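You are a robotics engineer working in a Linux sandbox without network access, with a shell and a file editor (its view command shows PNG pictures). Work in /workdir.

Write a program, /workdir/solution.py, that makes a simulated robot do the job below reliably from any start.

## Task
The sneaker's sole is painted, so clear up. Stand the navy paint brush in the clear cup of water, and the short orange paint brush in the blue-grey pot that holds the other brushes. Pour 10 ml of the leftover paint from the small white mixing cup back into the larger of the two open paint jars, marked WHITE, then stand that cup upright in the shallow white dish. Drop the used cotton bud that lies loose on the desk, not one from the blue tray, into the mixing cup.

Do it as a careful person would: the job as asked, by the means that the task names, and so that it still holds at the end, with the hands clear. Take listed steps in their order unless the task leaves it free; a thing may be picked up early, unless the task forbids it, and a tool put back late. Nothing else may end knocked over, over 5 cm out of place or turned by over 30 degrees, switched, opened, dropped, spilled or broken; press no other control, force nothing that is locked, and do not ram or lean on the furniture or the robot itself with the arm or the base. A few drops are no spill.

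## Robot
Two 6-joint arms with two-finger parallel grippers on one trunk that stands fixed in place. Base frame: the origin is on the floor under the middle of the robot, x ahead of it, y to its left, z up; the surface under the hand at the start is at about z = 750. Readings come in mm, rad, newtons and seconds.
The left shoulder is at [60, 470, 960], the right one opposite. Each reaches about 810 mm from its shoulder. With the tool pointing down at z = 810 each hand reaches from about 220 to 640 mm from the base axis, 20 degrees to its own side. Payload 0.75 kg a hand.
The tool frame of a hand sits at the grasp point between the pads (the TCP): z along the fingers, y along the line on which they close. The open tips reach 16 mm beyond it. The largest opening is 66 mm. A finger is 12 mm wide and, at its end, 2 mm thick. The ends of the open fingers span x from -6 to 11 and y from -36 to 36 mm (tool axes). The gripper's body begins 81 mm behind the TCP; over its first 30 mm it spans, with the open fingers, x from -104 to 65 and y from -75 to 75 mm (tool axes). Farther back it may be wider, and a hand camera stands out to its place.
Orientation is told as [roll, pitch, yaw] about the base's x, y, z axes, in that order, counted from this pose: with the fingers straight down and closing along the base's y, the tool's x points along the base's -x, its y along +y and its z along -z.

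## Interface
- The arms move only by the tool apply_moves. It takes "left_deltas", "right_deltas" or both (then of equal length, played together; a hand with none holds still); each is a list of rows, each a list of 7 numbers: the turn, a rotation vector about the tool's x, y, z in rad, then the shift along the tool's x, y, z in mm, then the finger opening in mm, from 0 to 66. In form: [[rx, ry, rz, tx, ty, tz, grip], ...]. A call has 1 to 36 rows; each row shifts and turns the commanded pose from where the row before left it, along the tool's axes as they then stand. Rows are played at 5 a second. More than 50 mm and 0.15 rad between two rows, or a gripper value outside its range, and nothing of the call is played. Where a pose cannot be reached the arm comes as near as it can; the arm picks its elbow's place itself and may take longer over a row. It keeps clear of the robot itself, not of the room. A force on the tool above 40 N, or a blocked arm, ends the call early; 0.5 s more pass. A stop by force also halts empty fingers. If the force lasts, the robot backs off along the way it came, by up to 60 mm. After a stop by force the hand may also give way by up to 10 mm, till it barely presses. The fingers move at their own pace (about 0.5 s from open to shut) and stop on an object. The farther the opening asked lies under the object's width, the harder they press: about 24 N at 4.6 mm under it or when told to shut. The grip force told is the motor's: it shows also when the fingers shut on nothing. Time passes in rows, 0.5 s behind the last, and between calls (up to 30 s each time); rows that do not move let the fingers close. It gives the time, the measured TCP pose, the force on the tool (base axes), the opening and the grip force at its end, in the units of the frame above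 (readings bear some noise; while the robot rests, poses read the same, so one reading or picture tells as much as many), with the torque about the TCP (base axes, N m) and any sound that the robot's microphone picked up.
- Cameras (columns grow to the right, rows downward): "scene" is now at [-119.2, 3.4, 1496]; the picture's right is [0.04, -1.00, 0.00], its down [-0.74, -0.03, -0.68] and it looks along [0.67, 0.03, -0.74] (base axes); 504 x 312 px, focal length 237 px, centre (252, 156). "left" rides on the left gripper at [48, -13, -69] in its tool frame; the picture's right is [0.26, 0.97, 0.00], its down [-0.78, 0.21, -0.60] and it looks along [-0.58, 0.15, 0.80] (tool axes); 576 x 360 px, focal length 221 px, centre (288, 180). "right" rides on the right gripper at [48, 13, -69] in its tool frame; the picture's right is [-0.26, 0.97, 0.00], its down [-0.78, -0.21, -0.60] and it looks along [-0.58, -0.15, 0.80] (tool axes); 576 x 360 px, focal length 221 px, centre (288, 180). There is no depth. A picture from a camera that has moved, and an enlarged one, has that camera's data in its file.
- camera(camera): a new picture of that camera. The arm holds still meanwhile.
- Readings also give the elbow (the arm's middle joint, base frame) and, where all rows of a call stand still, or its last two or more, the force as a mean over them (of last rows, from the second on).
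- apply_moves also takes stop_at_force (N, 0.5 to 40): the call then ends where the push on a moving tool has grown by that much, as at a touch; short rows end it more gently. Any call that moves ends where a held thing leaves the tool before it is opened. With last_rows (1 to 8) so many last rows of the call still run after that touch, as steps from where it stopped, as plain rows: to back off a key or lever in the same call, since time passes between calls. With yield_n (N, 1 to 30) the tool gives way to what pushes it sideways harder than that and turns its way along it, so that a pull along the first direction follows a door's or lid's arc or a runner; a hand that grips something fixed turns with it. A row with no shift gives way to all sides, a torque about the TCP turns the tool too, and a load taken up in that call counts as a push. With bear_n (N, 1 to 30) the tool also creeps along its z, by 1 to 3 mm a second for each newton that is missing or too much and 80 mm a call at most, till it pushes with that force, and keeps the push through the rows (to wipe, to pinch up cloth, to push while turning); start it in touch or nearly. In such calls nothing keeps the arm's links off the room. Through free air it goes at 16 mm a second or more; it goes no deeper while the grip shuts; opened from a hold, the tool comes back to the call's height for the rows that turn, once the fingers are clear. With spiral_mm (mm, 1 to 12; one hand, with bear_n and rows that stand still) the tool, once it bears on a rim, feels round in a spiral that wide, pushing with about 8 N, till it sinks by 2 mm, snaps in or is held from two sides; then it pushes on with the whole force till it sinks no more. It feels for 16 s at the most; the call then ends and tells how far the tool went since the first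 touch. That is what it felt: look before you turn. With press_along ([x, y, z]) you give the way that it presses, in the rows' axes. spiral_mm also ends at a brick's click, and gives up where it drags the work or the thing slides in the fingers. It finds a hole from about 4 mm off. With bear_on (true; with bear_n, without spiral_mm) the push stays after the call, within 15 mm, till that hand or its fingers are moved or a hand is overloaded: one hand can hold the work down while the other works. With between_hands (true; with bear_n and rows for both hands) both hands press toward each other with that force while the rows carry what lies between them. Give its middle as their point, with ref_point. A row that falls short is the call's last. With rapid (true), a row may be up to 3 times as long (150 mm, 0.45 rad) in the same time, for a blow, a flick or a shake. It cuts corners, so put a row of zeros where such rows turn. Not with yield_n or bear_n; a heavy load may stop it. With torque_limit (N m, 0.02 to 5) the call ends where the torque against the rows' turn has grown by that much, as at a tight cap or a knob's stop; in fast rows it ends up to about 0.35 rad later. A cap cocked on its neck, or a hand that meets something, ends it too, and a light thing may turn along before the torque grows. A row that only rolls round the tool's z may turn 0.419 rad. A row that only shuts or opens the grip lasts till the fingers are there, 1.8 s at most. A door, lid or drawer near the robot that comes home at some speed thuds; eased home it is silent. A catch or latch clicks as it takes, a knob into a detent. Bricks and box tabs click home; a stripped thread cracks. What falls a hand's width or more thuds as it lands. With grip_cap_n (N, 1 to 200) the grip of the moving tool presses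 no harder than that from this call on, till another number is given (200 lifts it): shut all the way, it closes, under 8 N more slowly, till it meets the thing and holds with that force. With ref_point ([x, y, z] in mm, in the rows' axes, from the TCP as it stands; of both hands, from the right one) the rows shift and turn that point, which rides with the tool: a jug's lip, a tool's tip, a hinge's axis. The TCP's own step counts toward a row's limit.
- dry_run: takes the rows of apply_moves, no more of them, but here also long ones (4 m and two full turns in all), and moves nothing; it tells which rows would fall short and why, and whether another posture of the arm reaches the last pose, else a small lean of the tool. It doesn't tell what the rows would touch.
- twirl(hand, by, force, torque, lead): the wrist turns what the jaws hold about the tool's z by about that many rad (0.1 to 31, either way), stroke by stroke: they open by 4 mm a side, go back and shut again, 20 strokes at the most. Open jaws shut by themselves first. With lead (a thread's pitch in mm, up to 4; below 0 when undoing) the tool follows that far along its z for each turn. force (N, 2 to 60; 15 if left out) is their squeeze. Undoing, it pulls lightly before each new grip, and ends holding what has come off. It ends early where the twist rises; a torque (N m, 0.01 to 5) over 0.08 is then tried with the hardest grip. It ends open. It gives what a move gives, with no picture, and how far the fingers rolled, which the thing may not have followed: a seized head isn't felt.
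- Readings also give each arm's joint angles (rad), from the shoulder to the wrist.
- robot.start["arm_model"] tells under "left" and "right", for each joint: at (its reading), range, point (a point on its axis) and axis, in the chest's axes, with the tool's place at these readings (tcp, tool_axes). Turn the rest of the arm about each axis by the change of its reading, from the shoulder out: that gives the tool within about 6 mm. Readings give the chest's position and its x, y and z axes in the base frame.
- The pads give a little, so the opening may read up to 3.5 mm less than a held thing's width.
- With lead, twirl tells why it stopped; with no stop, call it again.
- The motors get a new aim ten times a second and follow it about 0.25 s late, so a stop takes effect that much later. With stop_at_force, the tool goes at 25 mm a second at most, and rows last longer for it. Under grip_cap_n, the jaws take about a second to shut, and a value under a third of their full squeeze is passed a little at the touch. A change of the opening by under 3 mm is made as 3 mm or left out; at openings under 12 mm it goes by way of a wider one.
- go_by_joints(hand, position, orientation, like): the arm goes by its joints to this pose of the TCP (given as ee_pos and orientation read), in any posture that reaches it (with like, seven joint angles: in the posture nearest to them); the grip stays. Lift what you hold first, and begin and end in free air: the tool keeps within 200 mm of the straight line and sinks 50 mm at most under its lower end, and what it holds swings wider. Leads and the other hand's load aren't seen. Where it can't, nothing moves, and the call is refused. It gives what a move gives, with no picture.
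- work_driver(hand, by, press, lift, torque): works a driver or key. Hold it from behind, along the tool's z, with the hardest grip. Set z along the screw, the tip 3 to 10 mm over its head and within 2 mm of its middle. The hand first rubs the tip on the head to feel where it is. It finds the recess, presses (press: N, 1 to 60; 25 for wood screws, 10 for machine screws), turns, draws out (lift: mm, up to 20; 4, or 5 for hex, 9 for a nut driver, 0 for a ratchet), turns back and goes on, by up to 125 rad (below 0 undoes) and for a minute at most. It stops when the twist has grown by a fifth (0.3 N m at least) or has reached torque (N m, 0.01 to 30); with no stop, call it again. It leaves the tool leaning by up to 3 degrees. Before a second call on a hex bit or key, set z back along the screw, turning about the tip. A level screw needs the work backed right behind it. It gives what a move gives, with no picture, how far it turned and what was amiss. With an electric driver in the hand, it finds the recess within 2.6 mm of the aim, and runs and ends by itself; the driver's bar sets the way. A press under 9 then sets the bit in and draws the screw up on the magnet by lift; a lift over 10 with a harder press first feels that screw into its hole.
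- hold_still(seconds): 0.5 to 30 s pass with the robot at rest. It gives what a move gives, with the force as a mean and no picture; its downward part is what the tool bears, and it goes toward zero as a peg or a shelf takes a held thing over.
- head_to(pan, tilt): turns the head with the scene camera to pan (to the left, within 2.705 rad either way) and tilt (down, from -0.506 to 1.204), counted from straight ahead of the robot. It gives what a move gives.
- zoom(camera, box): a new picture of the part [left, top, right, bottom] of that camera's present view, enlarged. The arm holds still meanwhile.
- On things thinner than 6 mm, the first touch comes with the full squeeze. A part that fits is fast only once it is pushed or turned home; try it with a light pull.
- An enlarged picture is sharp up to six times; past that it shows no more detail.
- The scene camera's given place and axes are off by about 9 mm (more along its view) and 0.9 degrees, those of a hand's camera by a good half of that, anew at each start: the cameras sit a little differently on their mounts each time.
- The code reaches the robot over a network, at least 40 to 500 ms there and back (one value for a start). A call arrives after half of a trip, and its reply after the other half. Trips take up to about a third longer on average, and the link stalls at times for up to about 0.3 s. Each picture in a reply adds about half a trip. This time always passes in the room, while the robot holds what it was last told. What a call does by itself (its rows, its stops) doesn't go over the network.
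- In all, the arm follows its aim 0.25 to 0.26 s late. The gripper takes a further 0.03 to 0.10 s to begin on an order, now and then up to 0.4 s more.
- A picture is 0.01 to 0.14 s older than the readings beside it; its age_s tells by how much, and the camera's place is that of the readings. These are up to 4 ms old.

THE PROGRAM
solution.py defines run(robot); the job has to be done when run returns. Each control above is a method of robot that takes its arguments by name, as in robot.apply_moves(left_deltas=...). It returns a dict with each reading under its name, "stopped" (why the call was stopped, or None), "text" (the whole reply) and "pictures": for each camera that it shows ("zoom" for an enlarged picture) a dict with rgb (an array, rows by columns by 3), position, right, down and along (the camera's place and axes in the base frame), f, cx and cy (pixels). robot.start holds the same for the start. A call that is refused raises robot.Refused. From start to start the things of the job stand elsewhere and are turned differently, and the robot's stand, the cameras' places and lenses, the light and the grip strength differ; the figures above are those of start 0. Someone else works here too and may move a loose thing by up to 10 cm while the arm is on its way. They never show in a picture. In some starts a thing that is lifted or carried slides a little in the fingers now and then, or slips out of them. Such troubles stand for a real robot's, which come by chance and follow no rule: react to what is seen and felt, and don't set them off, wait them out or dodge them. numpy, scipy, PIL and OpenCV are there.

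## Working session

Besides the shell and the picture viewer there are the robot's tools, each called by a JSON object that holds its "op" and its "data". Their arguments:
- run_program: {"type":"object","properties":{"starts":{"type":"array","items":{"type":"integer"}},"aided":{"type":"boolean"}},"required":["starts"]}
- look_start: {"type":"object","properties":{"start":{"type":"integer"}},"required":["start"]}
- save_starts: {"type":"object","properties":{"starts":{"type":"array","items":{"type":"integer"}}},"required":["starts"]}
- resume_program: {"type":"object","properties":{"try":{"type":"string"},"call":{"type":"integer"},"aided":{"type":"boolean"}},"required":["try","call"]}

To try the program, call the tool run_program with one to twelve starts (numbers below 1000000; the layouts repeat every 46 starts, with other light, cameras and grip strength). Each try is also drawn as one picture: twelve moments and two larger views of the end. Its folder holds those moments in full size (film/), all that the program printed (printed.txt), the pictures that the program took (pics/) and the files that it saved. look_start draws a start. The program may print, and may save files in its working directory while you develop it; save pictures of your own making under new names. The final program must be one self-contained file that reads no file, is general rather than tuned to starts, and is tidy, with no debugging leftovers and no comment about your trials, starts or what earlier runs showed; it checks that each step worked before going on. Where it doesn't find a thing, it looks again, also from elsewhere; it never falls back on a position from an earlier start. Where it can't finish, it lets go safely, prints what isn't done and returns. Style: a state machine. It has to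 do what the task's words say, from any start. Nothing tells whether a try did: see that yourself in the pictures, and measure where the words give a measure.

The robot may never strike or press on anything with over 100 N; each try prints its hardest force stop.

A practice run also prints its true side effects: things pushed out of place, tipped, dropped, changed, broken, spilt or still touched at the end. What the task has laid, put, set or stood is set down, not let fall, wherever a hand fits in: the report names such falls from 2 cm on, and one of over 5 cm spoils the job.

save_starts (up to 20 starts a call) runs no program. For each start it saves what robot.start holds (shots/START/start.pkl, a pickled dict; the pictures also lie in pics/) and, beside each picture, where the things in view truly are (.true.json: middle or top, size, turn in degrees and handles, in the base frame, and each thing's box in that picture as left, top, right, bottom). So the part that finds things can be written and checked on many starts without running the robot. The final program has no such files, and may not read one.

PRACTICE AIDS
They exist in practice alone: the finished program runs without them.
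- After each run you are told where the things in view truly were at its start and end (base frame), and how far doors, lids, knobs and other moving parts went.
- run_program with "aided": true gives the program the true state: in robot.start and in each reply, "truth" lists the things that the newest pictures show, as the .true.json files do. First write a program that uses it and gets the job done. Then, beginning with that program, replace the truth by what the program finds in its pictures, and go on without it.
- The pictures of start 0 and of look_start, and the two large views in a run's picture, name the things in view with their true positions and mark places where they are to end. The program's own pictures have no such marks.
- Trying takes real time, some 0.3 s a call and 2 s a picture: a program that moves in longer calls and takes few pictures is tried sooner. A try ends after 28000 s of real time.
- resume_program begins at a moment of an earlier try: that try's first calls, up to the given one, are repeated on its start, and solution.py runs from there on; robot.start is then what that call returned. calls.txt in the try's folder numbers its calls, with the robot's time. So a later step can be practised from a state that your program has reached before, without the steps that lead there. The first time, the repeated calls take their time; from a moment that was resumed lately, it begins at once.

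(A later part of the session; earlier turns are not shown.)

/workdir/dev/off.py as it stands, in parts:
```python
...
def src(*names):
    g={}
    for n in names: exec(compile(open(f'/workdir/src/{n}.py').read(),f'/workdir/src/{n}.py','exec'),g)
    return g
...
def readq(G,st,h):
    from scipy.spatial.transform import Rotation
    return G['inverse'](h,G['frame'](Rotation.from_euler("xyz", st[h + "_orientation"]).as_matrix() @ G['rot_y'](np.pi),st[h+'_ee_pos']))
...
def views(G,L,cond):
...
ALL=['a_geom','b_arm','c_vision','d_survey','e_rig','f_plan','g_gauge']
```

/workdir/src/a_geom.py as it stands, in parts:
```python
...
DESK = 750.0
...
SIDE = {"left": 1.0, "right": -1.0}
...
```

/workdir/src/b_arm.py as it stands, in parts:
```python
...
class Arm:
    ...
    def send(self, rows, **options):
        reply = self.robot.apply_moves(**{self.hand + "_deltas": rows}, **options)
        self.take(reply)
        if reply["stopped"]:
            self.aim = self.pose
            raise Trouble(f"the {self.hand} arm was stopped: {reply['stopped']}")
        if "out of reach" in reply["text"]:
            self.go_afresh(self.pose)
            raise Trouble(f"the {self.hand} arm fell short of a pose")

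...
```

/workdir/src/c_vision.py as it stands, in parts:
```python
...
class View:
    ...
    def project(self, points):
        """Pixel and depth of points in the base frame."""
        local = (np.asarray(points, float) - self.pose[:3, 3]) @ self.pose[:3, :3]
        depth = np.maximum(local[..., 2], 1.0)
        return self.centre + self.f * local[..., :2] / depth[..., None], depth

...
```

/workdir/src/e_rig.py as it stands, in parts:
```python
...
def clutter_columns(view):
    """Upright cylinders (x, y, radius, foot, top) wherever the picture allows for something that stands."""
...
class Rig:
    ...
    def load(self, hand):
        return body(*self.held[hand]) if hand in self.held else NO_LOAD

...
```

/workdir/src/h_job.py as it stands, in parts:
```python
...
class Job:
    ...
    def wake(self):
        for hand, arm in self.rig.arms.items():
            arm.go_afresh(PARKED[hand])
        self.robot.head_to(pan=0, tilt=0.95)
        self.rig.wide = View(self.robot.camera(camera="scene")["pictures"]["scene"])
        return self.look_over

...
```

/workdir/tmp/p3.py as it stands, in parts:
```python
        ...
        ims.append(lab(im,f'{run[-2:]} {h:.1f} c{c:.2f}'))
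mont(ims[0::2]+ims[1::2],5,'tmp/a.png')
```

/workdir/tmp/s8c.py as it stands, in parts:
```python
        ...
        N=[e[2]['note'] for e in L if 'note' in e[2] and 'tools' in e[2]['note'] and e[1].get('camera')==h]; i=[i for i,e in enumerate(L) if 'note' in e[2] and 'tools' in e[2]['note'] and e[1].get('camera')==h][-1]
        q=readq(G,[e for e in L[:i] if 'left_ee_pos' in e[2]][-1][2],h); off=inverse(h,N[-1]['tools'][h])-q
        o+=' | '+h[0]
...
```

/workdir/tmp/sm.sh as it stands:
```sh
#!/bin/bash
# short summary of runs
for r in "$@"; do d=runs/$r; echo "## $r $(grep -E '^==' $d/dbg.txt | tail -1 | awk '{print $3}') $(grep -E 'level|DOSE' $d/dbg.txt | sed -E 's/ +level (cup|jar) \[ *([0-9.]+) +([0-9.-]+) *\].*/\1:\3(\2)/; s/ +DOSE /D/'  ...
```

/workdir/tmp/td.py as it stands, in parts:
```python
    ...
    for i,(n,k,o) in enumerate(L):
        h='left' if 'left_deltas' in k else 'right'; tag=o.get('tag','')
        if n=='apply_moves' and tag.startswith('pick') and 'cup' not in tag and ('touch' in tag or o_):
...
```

{"op": "run_program", "data": {"starts": [7,8,9,3,10,11], "aided": true}}

```text
start 7: the program ran to its end; ended at 626 s after 379 calls; force stops 0; side effects: none; picture: runs/020_start7/film.png
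truly, at the start (base frame, mm): navy paint brush middle [269.0, -318.0, 753.0], turned -39.0 degrees; rinsing cup middle [452.0, -55.0, 793.0], turned 169.0 degrees; short orange paint brush middle [233.0, -121.0, 753.0], turned 94.0 degrees; brush pot middle [455.0, -275.0, 800.0], turned 180.0 degrees; mixing cup middle [356.0, -63.0, 773.0], turned -168.0 degrees; white paint jar middle [268.0, 81.0, 771.0], turned 139.0 degrees; white paint dish middle [341.0, 289.0, 764.0], turned 126.0 degrees; cotton bud middle [408.0, 58.0, 752.0], turned 131.0 degrees; red paint brush middle [435.0, -282.0, 838.0], turned 179.0 degrees; yellow paint brush middle [434.0, -269.0, 837.0], turned -178.0 degrees; folded cleaning cloth middle [505.0, 160.0, 753.0], its own corners [[567.0, 230.0, 751.0], [560.0, 230.0, 753.0], [561.0, 226.0, 754.0], [565.0, 223.0, 756.0]], 27% lying open; yellow jar cap middle [434.0, 296.0, 789.0], turned -90.0 degrees; yellow paint jar middle [434.0, 296.0, 771.0], turned -90.0 degrees; wax dauber middle [442.0, -192.0, 785.0], turned 180.0 degrees; red jar cap middle [497.0, 316.0, 789.0], turned -90.0 degrees; red paint jar middle [497.0, 316.0, 771.0], turned -90.0 degrees
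truly, at the end (base frame, mm): navy paint brush middle [483.0, -62.0, 842.0], turned 165.0 degrees; rinsing cup middle [452.0, -55.0, 793.0], turned 169.0 degrees; brush pot middle [455.0, -275.0, 800.0], turned 180.0 degrees; mixing cup middle [338.0, 290.0, 780.0], turned 120.0 degrees; white paint jar middle [268.0, 81.0, 771.0], turned 139.0 degrees; white paint dish middle [341.0, 289.0, 764.0], turned 126.0 degrees; cotton bud middle [328.0, 307.0, 799.0], turned -59.0 degrees; black jar cap middle [436.0, 372.0, 789.0], turned -90.0 degrees; black paint jar middle [436.0, 372.0, 771.0], turned -90.0 degrees; yellow jar cap middle [434.0, 296.0, 789.0], turned -90.0 degrees; sponge middle [470.0, 580.0, 766.0]; yellow paint jar middle [434.0, 296.0, 771.0], turned -90.0 degrees; red jar cap middle [497.0, 316.0, 789.0], turned -90.0 degrees; small spray bottle middle [480.0, 720.0, 862.0], turned -150.0 degrees; red paint jar middle [497.0, 316.0, 771.0], turned -90.0 degrees; green jar cap middle [560.0, 328.0, 789.0], turned -90.0 degrees
truly, parts that move: kitchen scale tare button slides from 0 (shut) to 2 (open) mm: -0 at the start, -0 to -0 on the way, -0 at the end
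trouble: the right arm was stopped: stopped in row 3 (right hand): the held thing left the tool; the commanded pose is now the measured one
trouble: the cotton bud does not show where it was
trouble: the cotton bud does not show where it was

start 8: the program ran to its end; ended at 608 s after 405 calls; force stops 0; side effects: none; picture: runs/020_start8/film.png
truly, at the start (base frame, mm): navy paint brush middle [278.0, -353.0, 753.0], turned -140.0 degrees; rinsing cup middle [456.0, -113.0, 793.0], turned 125.0 degrees; short orange paint brush middle [231.0, -196.0, 753.0], turned 109.0 degrees; brush pot middle [505.0, -325.0, 800.0], turned 180.0 degrees; mixing cup middle [242.0, -55.0, 773.0], turned 101.0 degrees; white paint jar middle [352.0, 152.0, 771.0], turned 30.0 degrees; white paint dish middle [295.0, 342.0, 764.0], turned 121.0 degrees; cotton bud middle [548.0, -5.0, 752.0], turned -158.0 degrees; red paint brush middle [484.0, -332.0, 838.0], turned 179.0 degrees; yellow paint brush middle [484.0, -319.0, 837.0], turned -178.0 degrees; wax dauber middle [492.0, -242.0, 785.0], turned 180.0 degrees; open wax tin middle [590.0, -295.0, 760.0], turned 180.0 degrees; yellow jar cap middle [484.0, 246.0, 789.0], turned -90.0 degrees; brown sneaker middle [629.0, -435.0, 801.0], turned -176.0 degrees; yellow paint jar middle [484.0, 246.0, 771.0], turned -90.0 degrees; folded cleaning cloth middle [555.0, 110.0, 753.0], its own corners [[617.0, 180.0, 751.0], [610.0, 180.0, 753.0], [611.0, 176.0, 754.0], [615.0, 173.0, 756.0]], 27% lying open
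truly, at the end (base frame, mm): navy paint brush middle [476.0, -137.0, 842.0], turned 133.0 degrees; rinsing cup middle [456.0, -113.0, 793.0], turned 125.0 degrees; short orange paint brush middle [521.0, -326.0, 821.0], turned 52.0 degrees; brush pot middle [505.0, -325.0, 800.0], turned 180.0 degrees; mixing cup middle [293.0, 342.0, 780.0], turned 131.0 degrees; white paint jar middle [352.0, 152.0, 771.0], turned 30.0 degrees; white paint dish middle [295.0, 342.0, 764.0], turned 121.0 degrees; cotton bud middle [283.0, 358.0, 799.0], turned -60.0 degrees; black jar cap middle [486.0, 322.0, 789.0], turned -90.0 degrees; sponge middle [520.0, 530.0, 766.0]; small spray bottle middle [530.0, 670.0, 862.0], turned -150.0 degrees; black paint jar middle [486.0, 322.0, 771.0], turned -90.0 degrees; yellow jar cap middle [484.0, 246.0, 789.0], turned -90.0 degrees; wax dauber middle [492.0, -242.0, 785.0], turned 180.0 degrees; yellow paint jar middle [484.0, 246.0, 771.0], turned -90.0 degrees; red jar cap middle [547.0, 266.0, 789.0], turned -90.0 degrees
truly, parts that move: small spray bottle trigger turns from 0 (shut) to 20 (open) degrees: -0 at the start, -0 to -0 on the way, -0 at the end; right desk drawer slides from 0 (shut) to 220 (open) mm: 0 at the start, 0 to 0 on the way, 0 at the end; middle desk drawer slides from 0 (shut) to 220 (open) mm: 0 at the start, 0 to 0 on the way, 0 at the end; left desk drawer slides from 0 (shut) to 220 (open) mm: 0 at the start, 0 to 0 on the way, 0 at the end
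trouble: the navy brush does not show where it was
trouble: the cotton bud is not in the hand
trouble: the cotton bud does not show where it was

start 9: the program ran to its end; ended at 572 s after 355 calls; force stops 0; side effects: sneaker flower left was pushed out of place; picture: runs/020_start9/film.png
truly, at the start (base frame, mm): navy paint brush middle [282.0, -379.0, 753.0], turned 40.0 degrees; rinsing cup middle [446.0, -163.0, 793.0], turned 180.0 degrees; short orange paint brush middle [242.0, -5.0, 753.0], turned 0.0 degrees; brush pot middle [455.0, -325.0, 800.0], turned 180.0 degrees; mixing cup middle [250.0, -107.0, 773.0], turned 168.0 degrees; white paint jar middle [401.0, 167.0, 771.0], turned 108.0 degrees; white paint dish middle [241.0, 124.0, 764.0], turned 115.0 degrees; cotton bud middle [459.0, -72.0, 752.0], turned 145.0 degrees; red paint brush middle [435.0, -332.0, 838.0], turned 179.0 degrees; yellow paint brush middle [434.0, -319.0, 837.0], turned -178.0 degrees; wax dauber middle [442.0, -242.0, 785.0], turned -180.0 degrees; open wax tin middle [540.0, -295.0, 760.0], turned 180.0 degrees; yellow jar cap middle [434.0, 246.0, 789.0], turned -90.0 degrees; brown sneaker middle [580.0, -435.0, 801.0], turned -176.0 degrees; folded cleaning cloth middle [505.0, 110.0, 753.0], its own corners [[567.0, 180.0, 751.0], [560.0, 181.0, 753.0], [561.0, 177.0, 754.0], [565.0, 173.0, 756.0]], 27% lying open; yellow paint jar middle [434.0, 246.0, 771.0], turned -90.0 degrees
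truly, at the end (base frame, mm): navy paint brush middle [473.0, -179.0, 842.0], turned 149.0 degrees; rinsing cup middle [446.0, -163.0, 793.0], turned -180.0 degrees; brush pot middle [455.0, -325.0, 800.0], turned 180.0 degrees; mixing cup middle [239.0, 124.0, 780.0], turned 168.0 degrees; white paint jar middle [401.0, 167.0, 771.0], turned 108.0 degrees; white paint dish middle [241.0, 124.0, 764.0], turned 115.0 degrees; cotton bud middle [234.0, 144.0, 800.0], turned 89.0 degrees; black jar cap middle [436.0, 322.0, 789.0], turned -90.0 degrees; sponge middle [470.0, 530.0, 766.0]; small spray bottle middle [480.0, 670.0, 862.0], turned -150.0 degrees; black paint jar middle [436.0, 322.0, 771.0], turned -90.0 degrees; yellow jar cap middle [434.0, 246.0, 789.0], turned -90.0 degrees; red jar cap middle [497.0, 266.0, 789.0], turned -90.0 degrees; yellow paint jar middle [434.0, 246.0, 771.0], turned -90.0 degrees; wax dauber middle [442.0, -242.0, 785.0], turned -180.0 degrees; brown sneaker middle [580.0, -435.0, 801.0], turned -176.0 degrees
truly, parts that move: kitchen scale tare button slides from 0 (shut) to 2 (open) mm: -0 at the start, -0 to -0 on the way, -0 at the end; small spray bottle trigger turns from 0 (shut) to 20 (open) degrees: -0 at the start, -0 to -0 on the way, -0 at the end

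start 3: the program ran to its end; ended at 533 s after 344 calls; force stops 0; side effects: none; picture: runs/020_start3/film.png
truly, at the start (base frame, mm): navy paint brush middle [281.0, -258.0, 753.0], turned -51.0 degrees; rinsing cup middle [500.0, -85.0, 793.0], turned -92.0 degrees; short orange paint brush middle [260.0, -68.0, 753.0], turned 58.0 degrees; brush pot middle [505.0, -275.0, 800.0], turned 180.0 degrees; mixing cup middle [355.0, 145.0, 773.0], turned -161.0 degrees; white paint jar middle [402.0, 233.0, 771.0], turned -129.0 degrees; white paint dish middle [255.0, 275.0, 764.0], turned 121.0 degrees; cotton bud middle [565.0, 29.0, 752.0], turned 105.0 degrees; yellow jar cap middle [484.0, 296.0, 789.0], turned -90.0 degrees; yellow paint jar middle [484.0, 296.0, 771.0], turned -90.0 degrees; folded cleaning cloth middle [555.0, 160.0, 753.0], its own corners [[617.0, 230.0, 751.0], [610.0, 230.0, 753.0], [611.0, 226.0, 754.0], [615.0, 223.0, 756.0]], 27% lying open; black jar cap middle [486.0, 372.0, 789.0], turned -90.0 degrees; red jar cap middle [547.0, 316.0, 789.0], turned -90.0 degrees; yellow paint brush middle [484.0, -269.0, 837.0], turned -178.0 degrees; black paint jar middle [486.0, 372.0, 771.0], turned -90.0 degrees; red paint jar middle [547.0, 316.0, 771.0], turned -90.0 degrees
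truly, at the end (base frame, mm): navy paint brush middle [473.0, -69.0, 844.0], turned -32.0 degrees; rinsing cup middle [500.0, -85.0, 793.0], turned -92.0 degrees; brush pot middle [505.0, -275.0, 800.0], turned 180.0 degrees; mixing cup middle [255.0, 274.0, 780.0], turned 65.0 degrees; white paint jar middle [402.0, 233.0, 771.0], turned -129.0 degrees; white paint dish middle [255.0, 275.0, 764.0], turned 121.0 degrees; cotton bud middle [243.0, 284.0, 796.0], turned 136.0 degrees; black jar cap middle [486.0, 372.0, 789.0], turned -90.0 degrees; black paint jar middle [486.0, 372.0, 771.0], turned -90.0 degrees; yellow jar cap middle [484.0, 296.0, 789.0], turned -90.0 degrees; sponge middle [520.0, 580.0, 766.0]; yellow paint jar middle [484.0, 296.0, 771.0], turned -90.0 degrees; kitchen scale tare button middle [504.0, -655.0, 769.0], slid to -0.0 (shut 0.0, open 2.0); red jar cap middle [547.0, 316.0, 789.0], turned -90.0 degrees; small spray bottle middle [530.0, 720.0, 862.0], turned -150.0 degrees; kitchen scale middle [590.0, -600.0, 759.0], turned -90.0 degrees
truly, parts that move: kitchen scale tare button slides from 0 (shut) to 2 (open) mm: -0 at the start, -0 to -0 on the way, -0 at the end; left desk drawer slides from 0 (shut) to 220 (open) mm: 0 at the start, 0 to 0 on the way, 0 at the end; middle desk drawer slides from 0 (shut) to 220 (open) mm: 0 at the start, 0 to 0 on the way, 0 at the end
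trouble: the navy brush does not show where it was

start 10: the program ran to its end; ended at 510 s after 268 calls; force stops 0; side effects: none; picture: runs/020_start10/film.png
truly, at the start (base frame, mm): navy paint brush middle [295.0, -434.0, 753.0], turned 87.0 degrees; rinsing cup middle [432.0, -173.0, 793.0], turned 81.0 degrees; short orange paint brush middle [308.0, -222.0, 753.0], turned -36.0 degrees; brush pot middle [455.0, -325.0, 800.0], turned 180.0 degrees; mixing cup middle [388.0, -78.0, 773.0], turned 93.0 degrees; white paint jar middle [360.0, 68.0, 771.0], turned 18.0 degrees; white paint dish middle [269.0, 165.0, 764.0], turned -112.0 degrees; cotton bud middle [519.0, -16.0, 752.0], turned 57.0 degrees; red paint brush middle [434.0, -332.0, 838.0], turned 179.0 degrees; yellow paint brush middle [434.0, -319.0, 837.0], turned -178.0 degrees; wax dauber middle [442.0, -242.0, 785.0], turned 180.0 degrees; folded cleaning cloth middle [505.0, 110.0, 753.0], its own corners [[567.0, 180.0, 751.0], [560.0, 180.0, 753.0], [561.0, 176.0, 754.0], [565.0, 173.0, 756.0]], 27% lying open; yellow jar cap middle [434.0, 246.0, 789.0], turned -90.0 degrees; yellow paint jar middle [434.0, 246.0, 771.0], turned -90.0 degrees; red jar cap middle [497.0, 266.0, 789.0], turned -90.0 degrees; open wax tin middle [540.0, -295.0, 760.0], turned 180.0 degrees
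truly, at the end (base frame, mm): navy paint brush middle [461.0, -185.0, 843.0], turned 161.0 degrees; rinsing cup middle [432.0, -173.0, 793.0], turned 81.0 degrees; brush pot middle [455.0, -325.0, 800.0], turned 180.0 degrees; mixing cup middle [269.0, 166.0, 780.0], turned -24.0 degrees; white paint jar middle [360.0, 68.0, 771.0], turned 18.0 degrees; white paint dish middle [269.0, 165.0, 764.0], turned -112.0 degrees; cotton bud middle [268.0, 186.0, 800.0], turned -89.0 degrees; black jar cap middle [436.0, 322.0, 789.0], turned -90.0 degrees; sponge middle [470.0, 530.0, 766.0]; small spray bottle middle [480.0, 670.0, 862.0], turned -150.0 degrees; black paint jar middle [436.0, 322.0, 771.0], turned -90.0 degrees; yellow jar cap middle [434.0, 246.0, 789.0], turned -90.0 degrees; wax dauber middle [442.0, -242.0, 785.0], turned 180.0 degrees; red jar cap middle [497.0, 266.0, 789.0], turned -90.0 degrees; yellow paint jar middle [434.0, 246.0, 771.0], turned -90.0 degrees; brown sneaker middle [579.0, -435.0, 801.0], turned -176.0 degrees
truly, parts that move: small spray bottle trigger turns from 0 (shut) to 20 (open) degrees: -0 at the start, -0 to -0 on the way, -0 at the end

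start 11: the program ran to its end; ended at 517 s after 310 calls; force stops 0; side effects: none; picture: runs/020_start11/film.png
truly, at the start (base frame, mm): navy paint brush middle [337.0, -198.0, 753.0], turned 132.0 degrees; rinsing cup middle [588.0, 75.0, 793.0], turned 81.0 degrees; short orange paint brush middle [290.0, -33.0, 753.0], turned 113.0 degrees; brush pot middle [555.0, -175.0, 800.0], turned 180.0 degrees; mixing cup middle [428.0, 30.0, 773.0], turned -37.0 degrees; white paint jar middle [483.0, 273.0, 771.0], turned 73.0 degrees; white paint dish middle [387.0, 239.0, 764.0], turned 47.0 degrees; cotton bud middle [590.0, 165.0, 752.0], turned 17.0 degrees; red paint brush middle [535.0, -182.0, 838.0], turned 179.0 degrees; yellow paint brush middle [534.0, -169.0, 837.0], turned -178.0 degrees; middle desk drawer middle [359.0, 175.0, 633.0], slid to 0.0 (shut 0.0, open 220.0); yellow jar cap middle [534.0, 396.0, 789.0], turned -90.0 degrees; wax dauber middle [542.0, -92.0, 785.0], turned 180.0 degrees; folded cleaning cloth middle [605.0, 260.0, 753.0], its own corners [[667.0, 330.0, 751.0], [661.0, 330.0, 753.0], [661.0, 326.0, 754.0], [665.0, 323.0, 756.0]], 27% lying open; yellow paint jar middle [534.0, 396.0, 771.0], turned -90.0 degrees
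truly, at the end (base frame, mm): navy paint brush middle [603.0, 46.0, 845.0], turned 123.0 degrees; rinsing cup middle [588.0, 75.0, 793.0], turned 81.0 degrees; short orange paint brush middle [571.0, -174.0, 822.0], turned 58.0 degrees; brush pot middle [555.0, -175.0, 800.0], turned 180.0 degrees; mixing cup middle [386.0, 237.0, 780.0], turned 24.0 degrees; white paint jar middle [483.0, 273.0, 771.0], turned 73.0 degrees; white paint dish middle [387.0, 239.0, 764.0], turned 47.0 degrees; cotton bud middle [367.0, 238.0, 800.0], turned 2.0 degrees; black jar cap middle [536.0, 472.0, 789.0], turned -90.0 degrees; yellow jar cap middle [534.0, 396.0, 789.0], turned -90.0 degrees; black paint jar middle [536.0, 472.0, 771.0], turned -90.0 degrees; yellow paint jar middle [534.0, 396.0, 771.0], turned -90.0 degrees; kitchen scale tare button middle [554.0, -555.0, 769.0], slid to -0.0 (shut 0.0, open 2.0); red jar cap middle [597.0, 416.0, 789.0], turned -90.0 degrees; red paint jar middle [597.0, 416.0, 771.0], turned -90.0 degrees; red paint brush middle [534.0, -181.0, 837.0], turned 178.0 degrees
truly, parts that move: middle desk drawer slides from 0 (shut) to 220 (open) mm: 0 at the start, 0 to 0 on the way, 0 at the end; right desk drawer slides from 0 (shut) to 220 (open) mm: 0 at the start, 0 to 0 on the way, 0 at the end; kitchen scale tare button slides from 0 (shut) to 2 (open) mm: -0 at the start, -0 to -0 on the way, -0 at the end
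```

```bash
cd /workdir && tmp/sm.sh 020_start{7,8,9,3,10,11}; ./py tmp/td.py 020_start{7,8,9,3,10,11} | grep -E "W0.0|STOP" | cut -c1-220
```

```text
## 020_start7 t=620 jar:29.5(0.23) cup:20.7(0.5) jar:39.2(0.45) D10.4     tilts [76.86]
  pick:navy t=152 call 87   !! Trouble('the right arm was stopped: stopped in row 3 (right hand): the held thing left the tool; the commanded pose is now the measured one')
  pick:bud t=504 call 311   !! Trouble('the cotton bud does not show where it was')
  pick:bud t=534 call 326   !! Trouble('the cotton bud does not show where it was')
## 020_start8 t=603 jar:29.(0.17) cup:21.1(0.51) jar:38.3(0.42) D10.1     tilts [75.62]
  pick:navy t=137 call 85   !! Trouble('the navy brush does not show where it was')
     grasp right relay tilt -30 bank 0 skew 15 -1
     grasp right relay tilt 30 bank 0 skew 10 -1
  pick:bud t=422 call 274   !! Trouble('the cotton bud is not in the hand')
     grasp right relay tilt 40 bank 0 skew 10 -1
  pick:bud t=530 call 351   !! Trouble('the cotton bud does not show where it was')
## 020_start9 t=564 jar:29.(0.22) cup:20.(0.42) jar:36.6(0.38) D8.3 jar:38.4(0.23) D10.2     tilts [79.03 83.43]
     grasp right relay tilt -20 bank 0 skew 0 -1
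## 020_start3 t=528 jar:29.6(0.27) cup:22.1(0.59) jar:37.1(0.42) D8.1 jar:37.7(0.42) D8.7 jar:39.2(0.36) D10.3     tilts [72.52 77.48 80.82]
  pick:navy t=139 call 87   !! Trouble('the navy brush does not show where it was')
## 020_start10 t=498 jar:28.8(0.18) cup:20.6(0.3) jar:38.7(0.27) D10.7     tilts [77.17]
## 020_start11 t=510 jar:30.3(0.27) cup:21.3(0.56) jar:37.8(0.39) D8.0 jar:39.1(0.38) D9.3     tilts [75.   80.24]
t7 96 nav t10 b-0 y5 z7.5(6) 5.4(8) 3.9(6) 2.1(6) 2.0(6) 2.0(7) 1.9(6) 1.8(7) 1.9(-11) | up W0.0 STOP y4
t8 282 bud t29 b-0 y-1 z5.4(4) 4.5(5) 2.1(6) 1.9(6) 0.1(6) -1.0(7) -1.1(9) -1.1(10) -1.0(5) W0.0 z1.1  W0.0 z0.8  | up W0.0  
```

View /workdir/runs/020_start9/film.png

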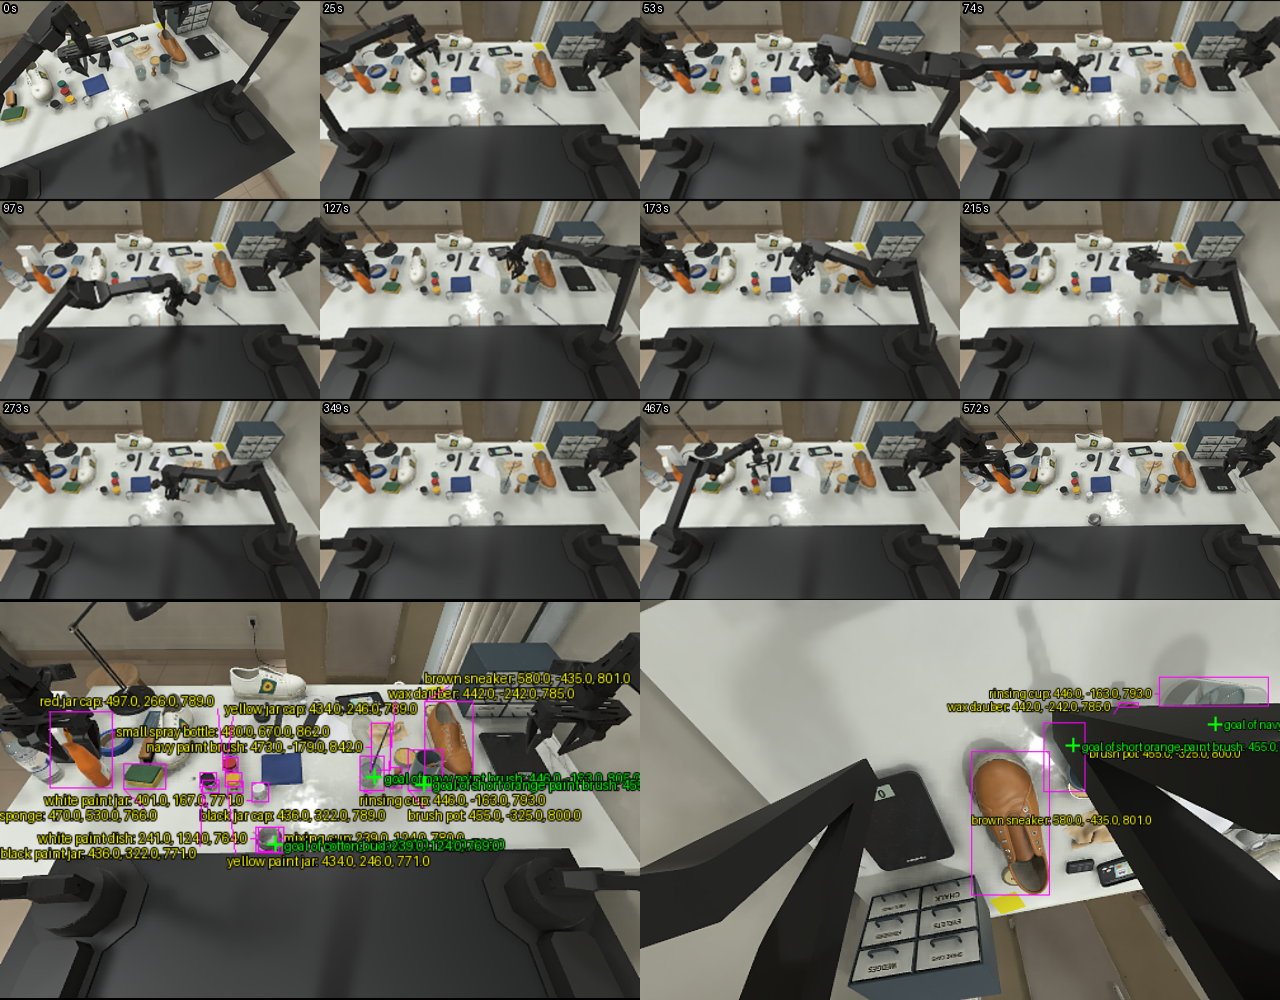

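```bash
cd /workdir && cat > tmp/q.py <<'E'
from off import *
G=src(*ALL); globals().update(G); L=load('020_start9'); old=None
for i,(n,k,o) in enumerate(L):
    for t in o.get('truth') or []:
        if 'sneaker' in t['name'] and 'brown' not in t['name']:
            if old is None or abs(np.subtract(old,t['centre'])).max()>2: print(i,o.get('tag'),o.get('clock'),t)
            old=t['centre']
    if n=='apply_moves' and 'left_deltas' in k and 400<o['clock']<520: print(i,o['tag'][:22],o['clock'],np.array(o['left_ee_pos']).round(),len(k['left_deltas']),np.round(np.linalg.norm(o['left_contact_force'])))if o['left_ee_pos'][0]>430 else 0
H=views(G,L,lambda t,n,k:t.startswith('look_over'))
v=H[0]; C=clutter_columns(v); im=v.rgb.copy()
for c in C:
    a,b=v.project([[*c[:2],DESK],[*c[:2],c[4]]])[0].astype(int); cv2.circle(im,tuple(a),2,(255,0,0),-1)
cv2.imwrite('tmp/a.png',np.vstack([im[:420],H[-1].rgb[:420]])[...,::-1])
E
./py tmp/q.py | cut -c1-200
```

```text
91 search:navy 158.0 {'name': 'left sunflower sneaker', 'centre': [639.0, 400.0, 801.0], 'size': [285.0, 102.0, 103.0], 'yaw': -172.0, 'tilt': 0, 'foot_top_z': [750.0, 853.0]}
95 search:navy 162.1 {'name': 'left sunflower sneaker', 'centre': [655.0, 461.0, 817.0], 'size': [285.0, 102.0, 103.0], 'yaw': -178.0, 'tilt': 28, 'foot_top_z': [743.0, 891.0]}
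259 pour:cup 414.4 [478. 191. 845.] 23 19.0
263 pour:cup 421.9 [477. 193. 839.] 24 31.0
264 pour:cup 423.2 [479. 191. 838.] 3 35.0
267 pour:cup 429.1 [479. 188. 845.] 18 22.0
271 pour:cup 433.9 [436. 174. 840.] 10 20.0
283 pour:cup 458.3 [476. 190. 845.] 25 18.0
284 pour:cup 459.2 [480. 190. 847.] 1 19.0
288 pour:cup 466.9 [480. 193. 836.] 23 30.0
```

View /workdir/tmp/a.png

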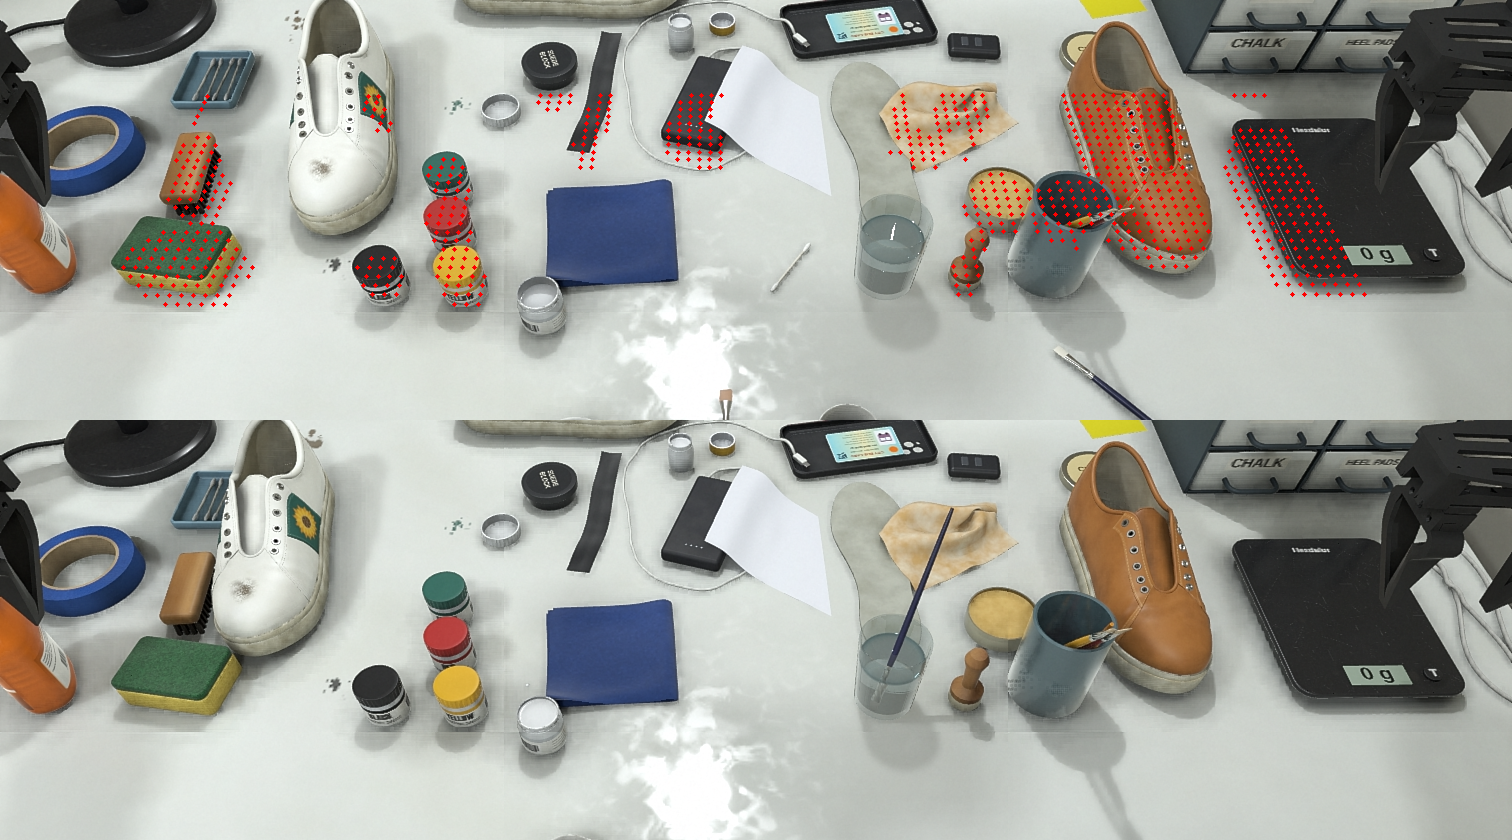

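```bash
cd /workdir && sed -n '/== search/,/== pick/p' runs/020_start9/dbg.txt | head -14 | cut -c1-220; cat > tmp/q.py <<'E'
from off import *
G=src(*ALL); globals().update(G)
for run in sorted(glob.glob('runs/0[12][90]_*'))[1:]:
    L=load(run[5:]); best={}
    for i,(n,k,o) in enumerate(L):
        for h in SIDE:
            if h+'_contact_force' in o and o.get('tag'):
                F=np.linalg.norm(o[h+'_contact_force']); t=o['tag'].split('/')[0]
                if F>best.get(t,(0,))[0]: best[t]=(F,i,h,o)
    for t,(F,i,h,o) in best.items():
        if F>22: print(run[5:],t,i,h[0],np.round(o[h+'_contact_force']),'q',readq(G,o,h),np.round(o[h+'_torque'],1))
E
./py tmp/q.py | cut -c1-200
```

```text
== search:navy t=135 call 81 cotton bud
   buds 0.89[466. -63.] 0.88[ 461. -358.] 0.66[606. 371.] 0.62[664. 454.] 0.58[ 486. -198.] 0.54[ 487. -161.] 0.53[ 495. -294.] 0.53[ 614. -139.] 0.52[ 468. -280.] 0.51[ 631. -390.]
   look r 2mm  +1 
   buds 0.52[458. -79.]
   look r 2mm  +1 
   buds 
   look l 0mm  +0 
   buds 0.65[604. 380.] 0.52[644. 385.] 0.52[631. 357.]
   MOVED 96 cotton bud [459.0, -72.0, 752.0] [740.0, 580.0, 756.0] t 162.1
   MOVED 96 cotton bud [459.0, -72.0, 752.0] [740.0, 591.0, 756.0] t 162.1
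   MOVED 97 cotton bud [740.0, 591.0, 756.0] [740.0, 580.0, 756.0] t 163.2
   MOVED 98 cotton bud [740.0, 591.0, 756.0] [740.0, 580.0, 756.0] t None
   MOVED 99 cotton bud [740.0, 591.0, 756.0] [740.0, 569.0, 756.0] t None
   MOVED 99 cotton bud [740.0, 591.0, 756.0] [740.0, 580.0, 756.0] t None
010_start2 pick:navy 78 r [-10.   2.  33.] q [ 0.8   0.24  2.55 -0.84  0.53  1.98] [-0.3  0.2 -0.2]
010_start2 search:cotton 305 l [-19.  17.   1.] q [ 0.73  0.85  0.92  0.03  1.01 -0.04] [0.1 0.3 0. ]
010_start2 pick:cotton 266 l [ 17. -20.  -8.] q [ 0.83  0.92  1.12 -0.58  0.57  0.89] [0.2 0.1 0.1]
019_start0 calibrate:navy 14 l [-22.  19.  -8.] q [0.72 0.72 0.74 0.25 1.79 1.21] [-0.2 -0.4  0.1]
019_start0 inspect_pot:navy 37 r [24. 14.  6.] q [ 0.51  0.48  1.09  0.01  1.56 -0.02] [-0.1  0.3 -0. ]
019_start0 search:navy 43 l [-21.  19.   0.] q [ 0.74  0.93  0.79 -0.1   1.37 -0.05] [0.2 0.2 0.1]
019_start0 insert:navy 79 r [22. 13. -4.] q [0.47 0.69 1.23 1.   1.2  0.97] [ 0.1 -0.2 -0.3]
019_start0 pick:orange 96 r [ -7. -24.   1.] q [ 1.26  0.82  1.12 -0.18  1.21  1.79] [ 0.4 -0.   0. ]
019_start0 verify_stick:orange 144 r [24. 14.  6.] q [ 0.52  0.47  1.09  0.    1.55 -0.02] [-0.1  0.3 -0. ]
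019_start0 pour:cup 182 l [ 19. -11.  -4.] q [ 0.56  0.62  1.41 -0.22  1.11 -1.8 ] [0.2 0.4 0.1]
019_start0 pick:bud 241 l [ 27. -22.  -5.] q [ 0.66  1.06  0.78  0.14  1.23 -2.01] [ 0.2  0.3 -0. ]
019_start12 calibrate:navy 31 r [-18. -16.  -7.] q [0.78 0.57 1.02 0.   1.74 0.01] [ 0.2 -0.4  0. ]
019_start12 search:navy 45 r [-25. -11.  -4.] q [ 0.36  0.8   0.89 -0.08  1.64  0.04] [ 0.  -0.4  0.1]
019_start12 insert:navy 86 r [23. 14.  1.] q [0.53 0.73 0.96 0.86 1.37 1.72] [-0.  -0.3 -0.3]
019_start12 pour:cup 176 l [-5. 23.  0.] q [ 1.33  0.85  1.04 -0.41  1.53  2.23] [-0.4 -0.1 -0.2]
019_start12 pick:bud 265 r [31. 16. -6.] q [ 0.48  1.1   0.68  0.48  1.34 -1.81] [0.  0.3 0.1]
019_start12 search:bud 274 r [-24. -13.  -0.] q [0.48 0.91 0.8  0.35 1.33 1.83] [-0.3  0.2  0.2]
019_start12 recover:bud 299 l [ 16. -14.  -8.] q [ 0.75  1.08  0.84  0.66  0.5  -0.81] [-0.2 -0.2  0.2]
019_start3 calibrate:navy 34 r [18. 14.  3.] q [0.66 0.39 1.3  0.16 1.53 1.22] [-0.4  0.3  0.1]
019_start3 inspect_pot:navy 37 r [-20.  -7.  -8.] q [0.4  0.4  1.2  0.02 1.57 0.  ] [ 0.3 -0.4 -0. ]
019_start3 search:navy 43 l [-18.  15.   0.] q [ 0.68  0.89  0.9   0.09  1.03 -0.03] [0.2 0.3 0. ]
019_start3 insert:navy 101 r [-26.  -7.   4.] q [ 0.29  1.01  0.97  1.3   1.69 -2.24] [ 0.  -0.2 -0.5]
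019_start3 verify_stick:navy 102 r [21. 18.  5.] q [0.7  0.63 0.99 0.02 1.4  0.01] [-0.2  0.4  0.1]
019_start3 pick:orange 115 r [-13. -24.   1.] q [1.07 0.91 0.99 0.04 1.62 0.08] [ 0.4 -0.3  0. ]
019_start3 verify_stick:orange 145 r [-20.  -9.  -8.] q [0.4  0.41 1.19 0.02 1.57 0.01] [ 0.3 -0.3  0. ]
019_start3 pour:cup 180 l [-16.  18.   1.] q [ 0.85  0.81  1.11 -0.24  1.64  2.47] [-0.2 -0.3 -0.1]
019_start3 pick:bud 238 l [ 20. -14.  -9.] q [ 0.59  0.93  1.11  0.72  0.62 -1.  ] [-0.1 -0.1  0.1]
019_start4 calibrate:navy 14 l [-26.  17.  -9.] q [0.59 0.67 0.83 0.24 1.75 1.2 ] [-0.1 -0.4  0.1]
019_start4 search:navy 41 r [-19. -15.   1.] q [ 0.65  0.92  0.82 -0.02  1.18  0.02] [-0.2  0.4  0. ]
019_start4 verify_stick:navy 72 r [24. 20.  5.] q [ 0.7   0.72  0.79 -0.02  1.68  0.05] [-0.2  0.4  0. ]
019_start4 pick:cup 138 l [-8. 21.  2.] q [ 1.13  0.77  1.26 -0.7   0.92  1.54] [-0.2  0.  -0.1]
019_start4 pour:cup 150 l [-11.  26.   1.] q [ 1.15  0.94  0.89 -0.59  1.55  2.07] [-0.2 -0.2 -0.2]
019_start4 pick:bud 202 l [-22.  19.   6.] q [ 0.75  1.08  0.82  0.39  0.5  -0.49] [ 0.2  0.3 -0.2]
019_start6 calibrate:navy 17 l [-18.  20.  -8.] q [0.82 0.65 0.86 0.01 1.8  0.02] [-0.3 -0.1  0. ]
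019_start6 inspect_pot:navy 38 r [21. 11.  5.] q [ 0.45  0.38  1.25 -0.07  1.49  0.05] [-0.1  0.4 -0. ]
019_start6 search:navy 43 l [-21.  18.   0.] q [0.69 0.92 0.81 0.09 1.22 0.08] [ 0.3  0.2 -0.1]
019_start6 insert:navy 97 r [-24. -11.   3.] q [0.46 0.93 0.95 0.92 1.49 0.91] [-0.  -0.2 -0.1]
019_start6 verify_stick:navy 100 r [24. 22.  4.] q [ 0.78  0.67  0.91 -0.06  1.38  0.05] [-0.3  0.4 -0.1]
019_start6 pick:cup 164 l [ 12. -17.  -6.] q [ 0.96  0.63  1.46 -0.46  0.82  1.39] [0.2 0.2 0.2]
019_start6 pick:bud 233 l [ 19. -10.  -9.] q [ 0.5   0.84  1.35  1.    0.7  -1.51] [ 0.   0.2 -0.3]
019_start7 calibrate:navy 17 l [-20.  15.  -6.] q [0.66 0.54 1.08 0.   1.79 0.02] [-0.3 -0.3  0. ]
019_start7 search:navy 43 l [-16.  20.   1.] q [ 0.88  0.85  0.93 -0.04  1.46  0.04] [0.3 0.4 0. ]
019_start7 verify_stick:navy 109 r [-17. -19.  -6.] q [ 0.84  0.68  0.87 -0.04  1.5   0.04] [ 0.3 -0.2  0. ]
019_start7 lay_down:cup 220 r [ 9.  1. 22.] q [ 1.06  0.76  1.31  0.49  0.74 -1.08] [ 0.1  0.2 -0.1]
019_start7 search:cup 258 r [17. 28.  2.] q [ 1.02  0.83  0.76 -0.11  1.51  0.9 ] [-0.3  0.3 -0.1]
019_start7 search:bud 565 l [-32.  11.  -1.] q [ 0.34  0.94  0.76 -0.03  1.37  0.03] [-0.2 -0.4  0. ]
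019_start7 pick:bud 595 l [-13.  15.  10.] q [ 0.87  0.85  1.25  0.    0.89 -0.13] [0.4 0.4 0.1]
019_start7 insert:bud 686 l [-19.  16.   8.] q [ 0.7   1.12  1.05  1.56  1.63 -1.7 ] [ 0.3 -0.3  0.3]
019_start7 recover:bud 706 l [ 22. -19. -10.] q [ 0.79  1.01  1.07  1.18  1.66 -2.08] [ 0.   0.2 -0.4]
019_start8 search:navy 41 r [-15. -17.   2.] q [ 0.76  0.84  1.   -0.    0.96  0.03] [-0.3  0.2 -0. ]
019_start8 insert:navy 69 r [-22.  -4.   4.] q [ 0.25  0.93  1.05  1.08  1.83 -2.43] [ 0.  -0.2 -0.3]
019_start8 verify_stick:navy 70 r [21. 18.  3.] q [0.74 0.63 0.96 0.   1.58 0.03] [-0.1  0.3 -0. ]
019_start8 pick:cup 201 l [-10.  22.   3.] q [ 1.09  0.97  0.87  0.45  1.42 -1.87] [ 0.3  0.1 -0.1]
019_start8 search:bud 365 r [-14. -22.   2.] q [ 0.95  0.99  0.78 -0.49  1.12  1.17] [-0.2  0.2 -0.2]
019_start8 pick:bud 385 r [25. 25. -5.] q [ 0.8   1.13  0.55 -0.1   1.17  0.34] [-0.2  0.2 -0.1]
019_start8 insert:bud 447 r [-24. -12.   5.] q [0.54 1.12 0.65 0.63 0.47 2.57] [ 0.1  0.  -0.1]
019_start9 calibrate:navy 17 l [-16.  15.  -6.] q [ 0.67  0.52  1.11 -0.    1.78  0.01] [-0.3 -0.2  0. ]
019_start9 search:navy 41 r [-22. -24.  -2.] q [ 0.8   0.94  0.76 -0.05  1.44 -0.02] [ 0.3 -0.3  0.1]
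019_start9 pick:navy 86 r [-3. -2. 27.] q [0.22 0.19 2.58 0.25 0.5  2.18] [-0.1  0.3  0. ]
019_start9 insert:navy 100 r [-20.  -7.  20.] q [ 0.32  0.89  1.27  1.1   1.81 -2.51] [ 0.1  0.4 -0.2]
019_start9 pick:orange 169 r [-15. -27.   4.] q [ 1.04  1.1   0.77 -0.22  1.57  2.61] [ 0.3 -0.2  0.1]
020_start10 calibrate:navy 17 l [-16.  15.  -6.] q [0.72 0.43 1.24 0.   1.65 0.02] [-0.3 -0.2  0. ]
020_start10 examine:navy 55 l [-19.  23.   1.] q [ 0.89  0.93  0.85  0.39  1.12 -1.03] [ 0.  -0.1  0. ]
020_start10 search:navy 82 r [-17. -17.   2.] q [ 0.78  0.91  0.84 -0.02  1.15 -0.03] [-0.2  0.3 -0. ]
020_start10 pick:cup 162 l [-13.  21.   2.] q [ 1.02  0.83  1.08  0.03  0.75 -0.01] [0.3 0.2 0. ]
020_start10 pour:cup 201 l [-23.  15.   1.] q [ 0.62  0.82  1.07  0.38  1.42 -2.08] [-0.  -0.4  0.1]
020_start10 stand_cup:cup 202 l [ 18. -13.  -5.] q [ 0.67  0.64  1.46  0.23  1.3  -2.52] [0.2 0.3 0. ]
020_start10 insert:bud 256 r [12. 21. -5.] q [1.05 0.83 1.15 0.87 0.8  1.82] [-0.1  0.   0.2]
020_start11 calibrate:navy 28 r [-15. -25.  -8.] q [ 0.98  0.65  0.86 -0.24  1.73 -1.19] [ 0.4 -0.2  0.1]
020_start11 examine:navy 65 r [-15. -17.  -1.] q [ 0.82  0.86  0.78 -0.03  0.91 -0.02] [-0.4  0.3 -0. ]
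020_start11 search:navy 83 l [-22.  13.   1.] q [ 0.52  0.85  0.93 -0.01  1.19 -0.04] [0.1 0.3 0. ]
020_start11 insert:navy 109 r [25. 29.  2.] q [ 0.81  0.93  0.64 -0.52  0.68 -2.23] [-0.2  0.4 -0.2]
020_start11 pick:orange 141 r [ 9. 22. -7.] q [ 1.2   0.84  1.18 -0.19  1.23  2.13] [-0.1  0.1 -0. ]
020_start11 pick:bud 278 l [-15.  12.  13.] q [ 0.72  0.86  1.39 -0.98  0.62  1.54] [0.2 0.1 0.2]
020_start3 calibrate:navy 31 r [-16. -14.  -7.] q [0.76 0.46 1.19 0.   1.67 0.01] [ 0.2 -0.4  0. ]
020_start3 examine:navy 69 r [-20. -21.  -4.] q [ 0.8   0.8   0.85 -0.22  1.41  1.18] [ 0.4 -0.2  0.1]
020_start3 inspect_pot:navy 77 r [22.  9.  6.] q [0.41 0.41 1.19 0.02 1.57 0.01] [-0.   0.4  0. ]
020_start3 search:navy 83 l [-20.  17.   1.] q [ 0.7   0.89  0.91  0.08  1.03 -0.01] [ 0.3  0.2 -0. ]
020_start3 insert:navy 117 r [-23. -11.  -4.] q [0.49 0.68 1.06 0.99 1.44 1.29] [-0.1 -0.3 -0.4]
020_start3 pick:orange 139 r [-12. -24.   1.] q [1.07 0.91 1.   0.04 1.62 0.07] [ 0.4 -0.2 -0. ]
020_start3 verify_stick:orange 166 r [-20.  -8.  -8.] q [0.41 0.41 1.18 0.03 1.58 0.02] [ 0.3 -0.4 -0. ]
020_start3 pour:cup 212 l [ 16. -19.  -4.] q [ 0.83  0.79  1.15 -0.2   1.61  2.5 ] [0.3 0.1 0. ]
020_start3 pick:bud 294 l [ 22. -13.  -8.] q [ 0.56  0.91  1.17  0.73  0.59 -1.  ] [ 0.1  0.2 -0.2]
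020_start7 calibrate:navy 34 r [16. 15.  3.] q [0.73 0.45 1.2  0.16 1.57 1.23] [-0.4  0.2  0.1]
020_start7 examine:navy 55 l [-18.  26.  -2.] q [ 0.98  0.85  0.87  0.18  1.27 -0.88] [-0.4 -0.2  0.1]
020_start7 search:navy 83 l [-17.  20.   2.] q [ 0.87  0.82  0.99 -0.04  1.43  0.05] [0.3 0.4 0. ]
020_start7 pick:navy 124 r [-0. -4. 23.] q [ 0.67  0.24  2.47  0.29  0.5  -2.24] [-0.6  0.4  0.2]
020_start7 pour:cup 232 l [-7. 21.  2.] q [ 1.22  0.77  1.28 -0.37  1.59 -0.53] [-0.5  0.  -0.1]
020_start8 insert:navy 116 r [-19. -18.  -5.] q [ 0.81  0.67  0.92 -0.63  1.59  1.64] [ 0.3 -0.1  0.2]
020_start8 pick:orange 149 r [-7. -8. 20.] q [0.68 0.41 2.31 1.01 0.65 0.79] [-0.1 -0.3 -0.1]
020_start8 lay_down:orange 156 r [-12. -20.   3.] q [ 1.01  0.91  1.05 -0.27  1.65 -0.47] [ 0.3 -0.1 -0. ]
020_start8 pick:bud 289 r [-22. -24.   5.] q [ 0.79  1.17  0.67 -0.15  0.82  0.32] [ 0.2 -0.2  0.1]
020_start9 search:navy 101 r [-16. -22.  -4.] q [ 0.94  0.71  0.94 -0.04  1.4   0.  ] [-0. -0.  0.]
020_start9 pick:navy 116 r [-5. -0. 29.] q [ 0.44  0.21  2.54 -0.22  0.54 -0.39] [-0.2  0.6 -0. ]
020_start9 insert:navy 134 r [ -9. -21.   4.] q [ 1.12  0.89  1.21 -1.25  1.72 -1.08] [0.1 0.  0.4]
020_start9 pick:orange 162 r [-13. -20.   3.] q [1.03 0.94 1.1  0.27 1.31 0.95] [ 0.3 -0.2 -0.2]
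020_start9 pick:cup 233 l [-12.  20.   5.] q [ 1.08  0.98  0.93  0.62  1.13 -1.55] [ 0.3  0.1 -0.2]
020_start9 pour:cup 264 l [ 31. -15.  -5.] q [ 0.44  1.03  0.74  0.39  1.82 -2.42] [ 0.2  0.3 -0.2]
020_start9 insert:bud 339 r [10. 27. -4.] q [1.18 0.89 1.02 0.46 0.9  2.25] [-0.3  0.1  0.2]
020_start9 verify_stick:bud 344 r [ -8. -27.  -3.] q [ 1.29  0.77  0.97 -0.04  1.15 -0.01] [ 0.3 -0.  -0.1]
```

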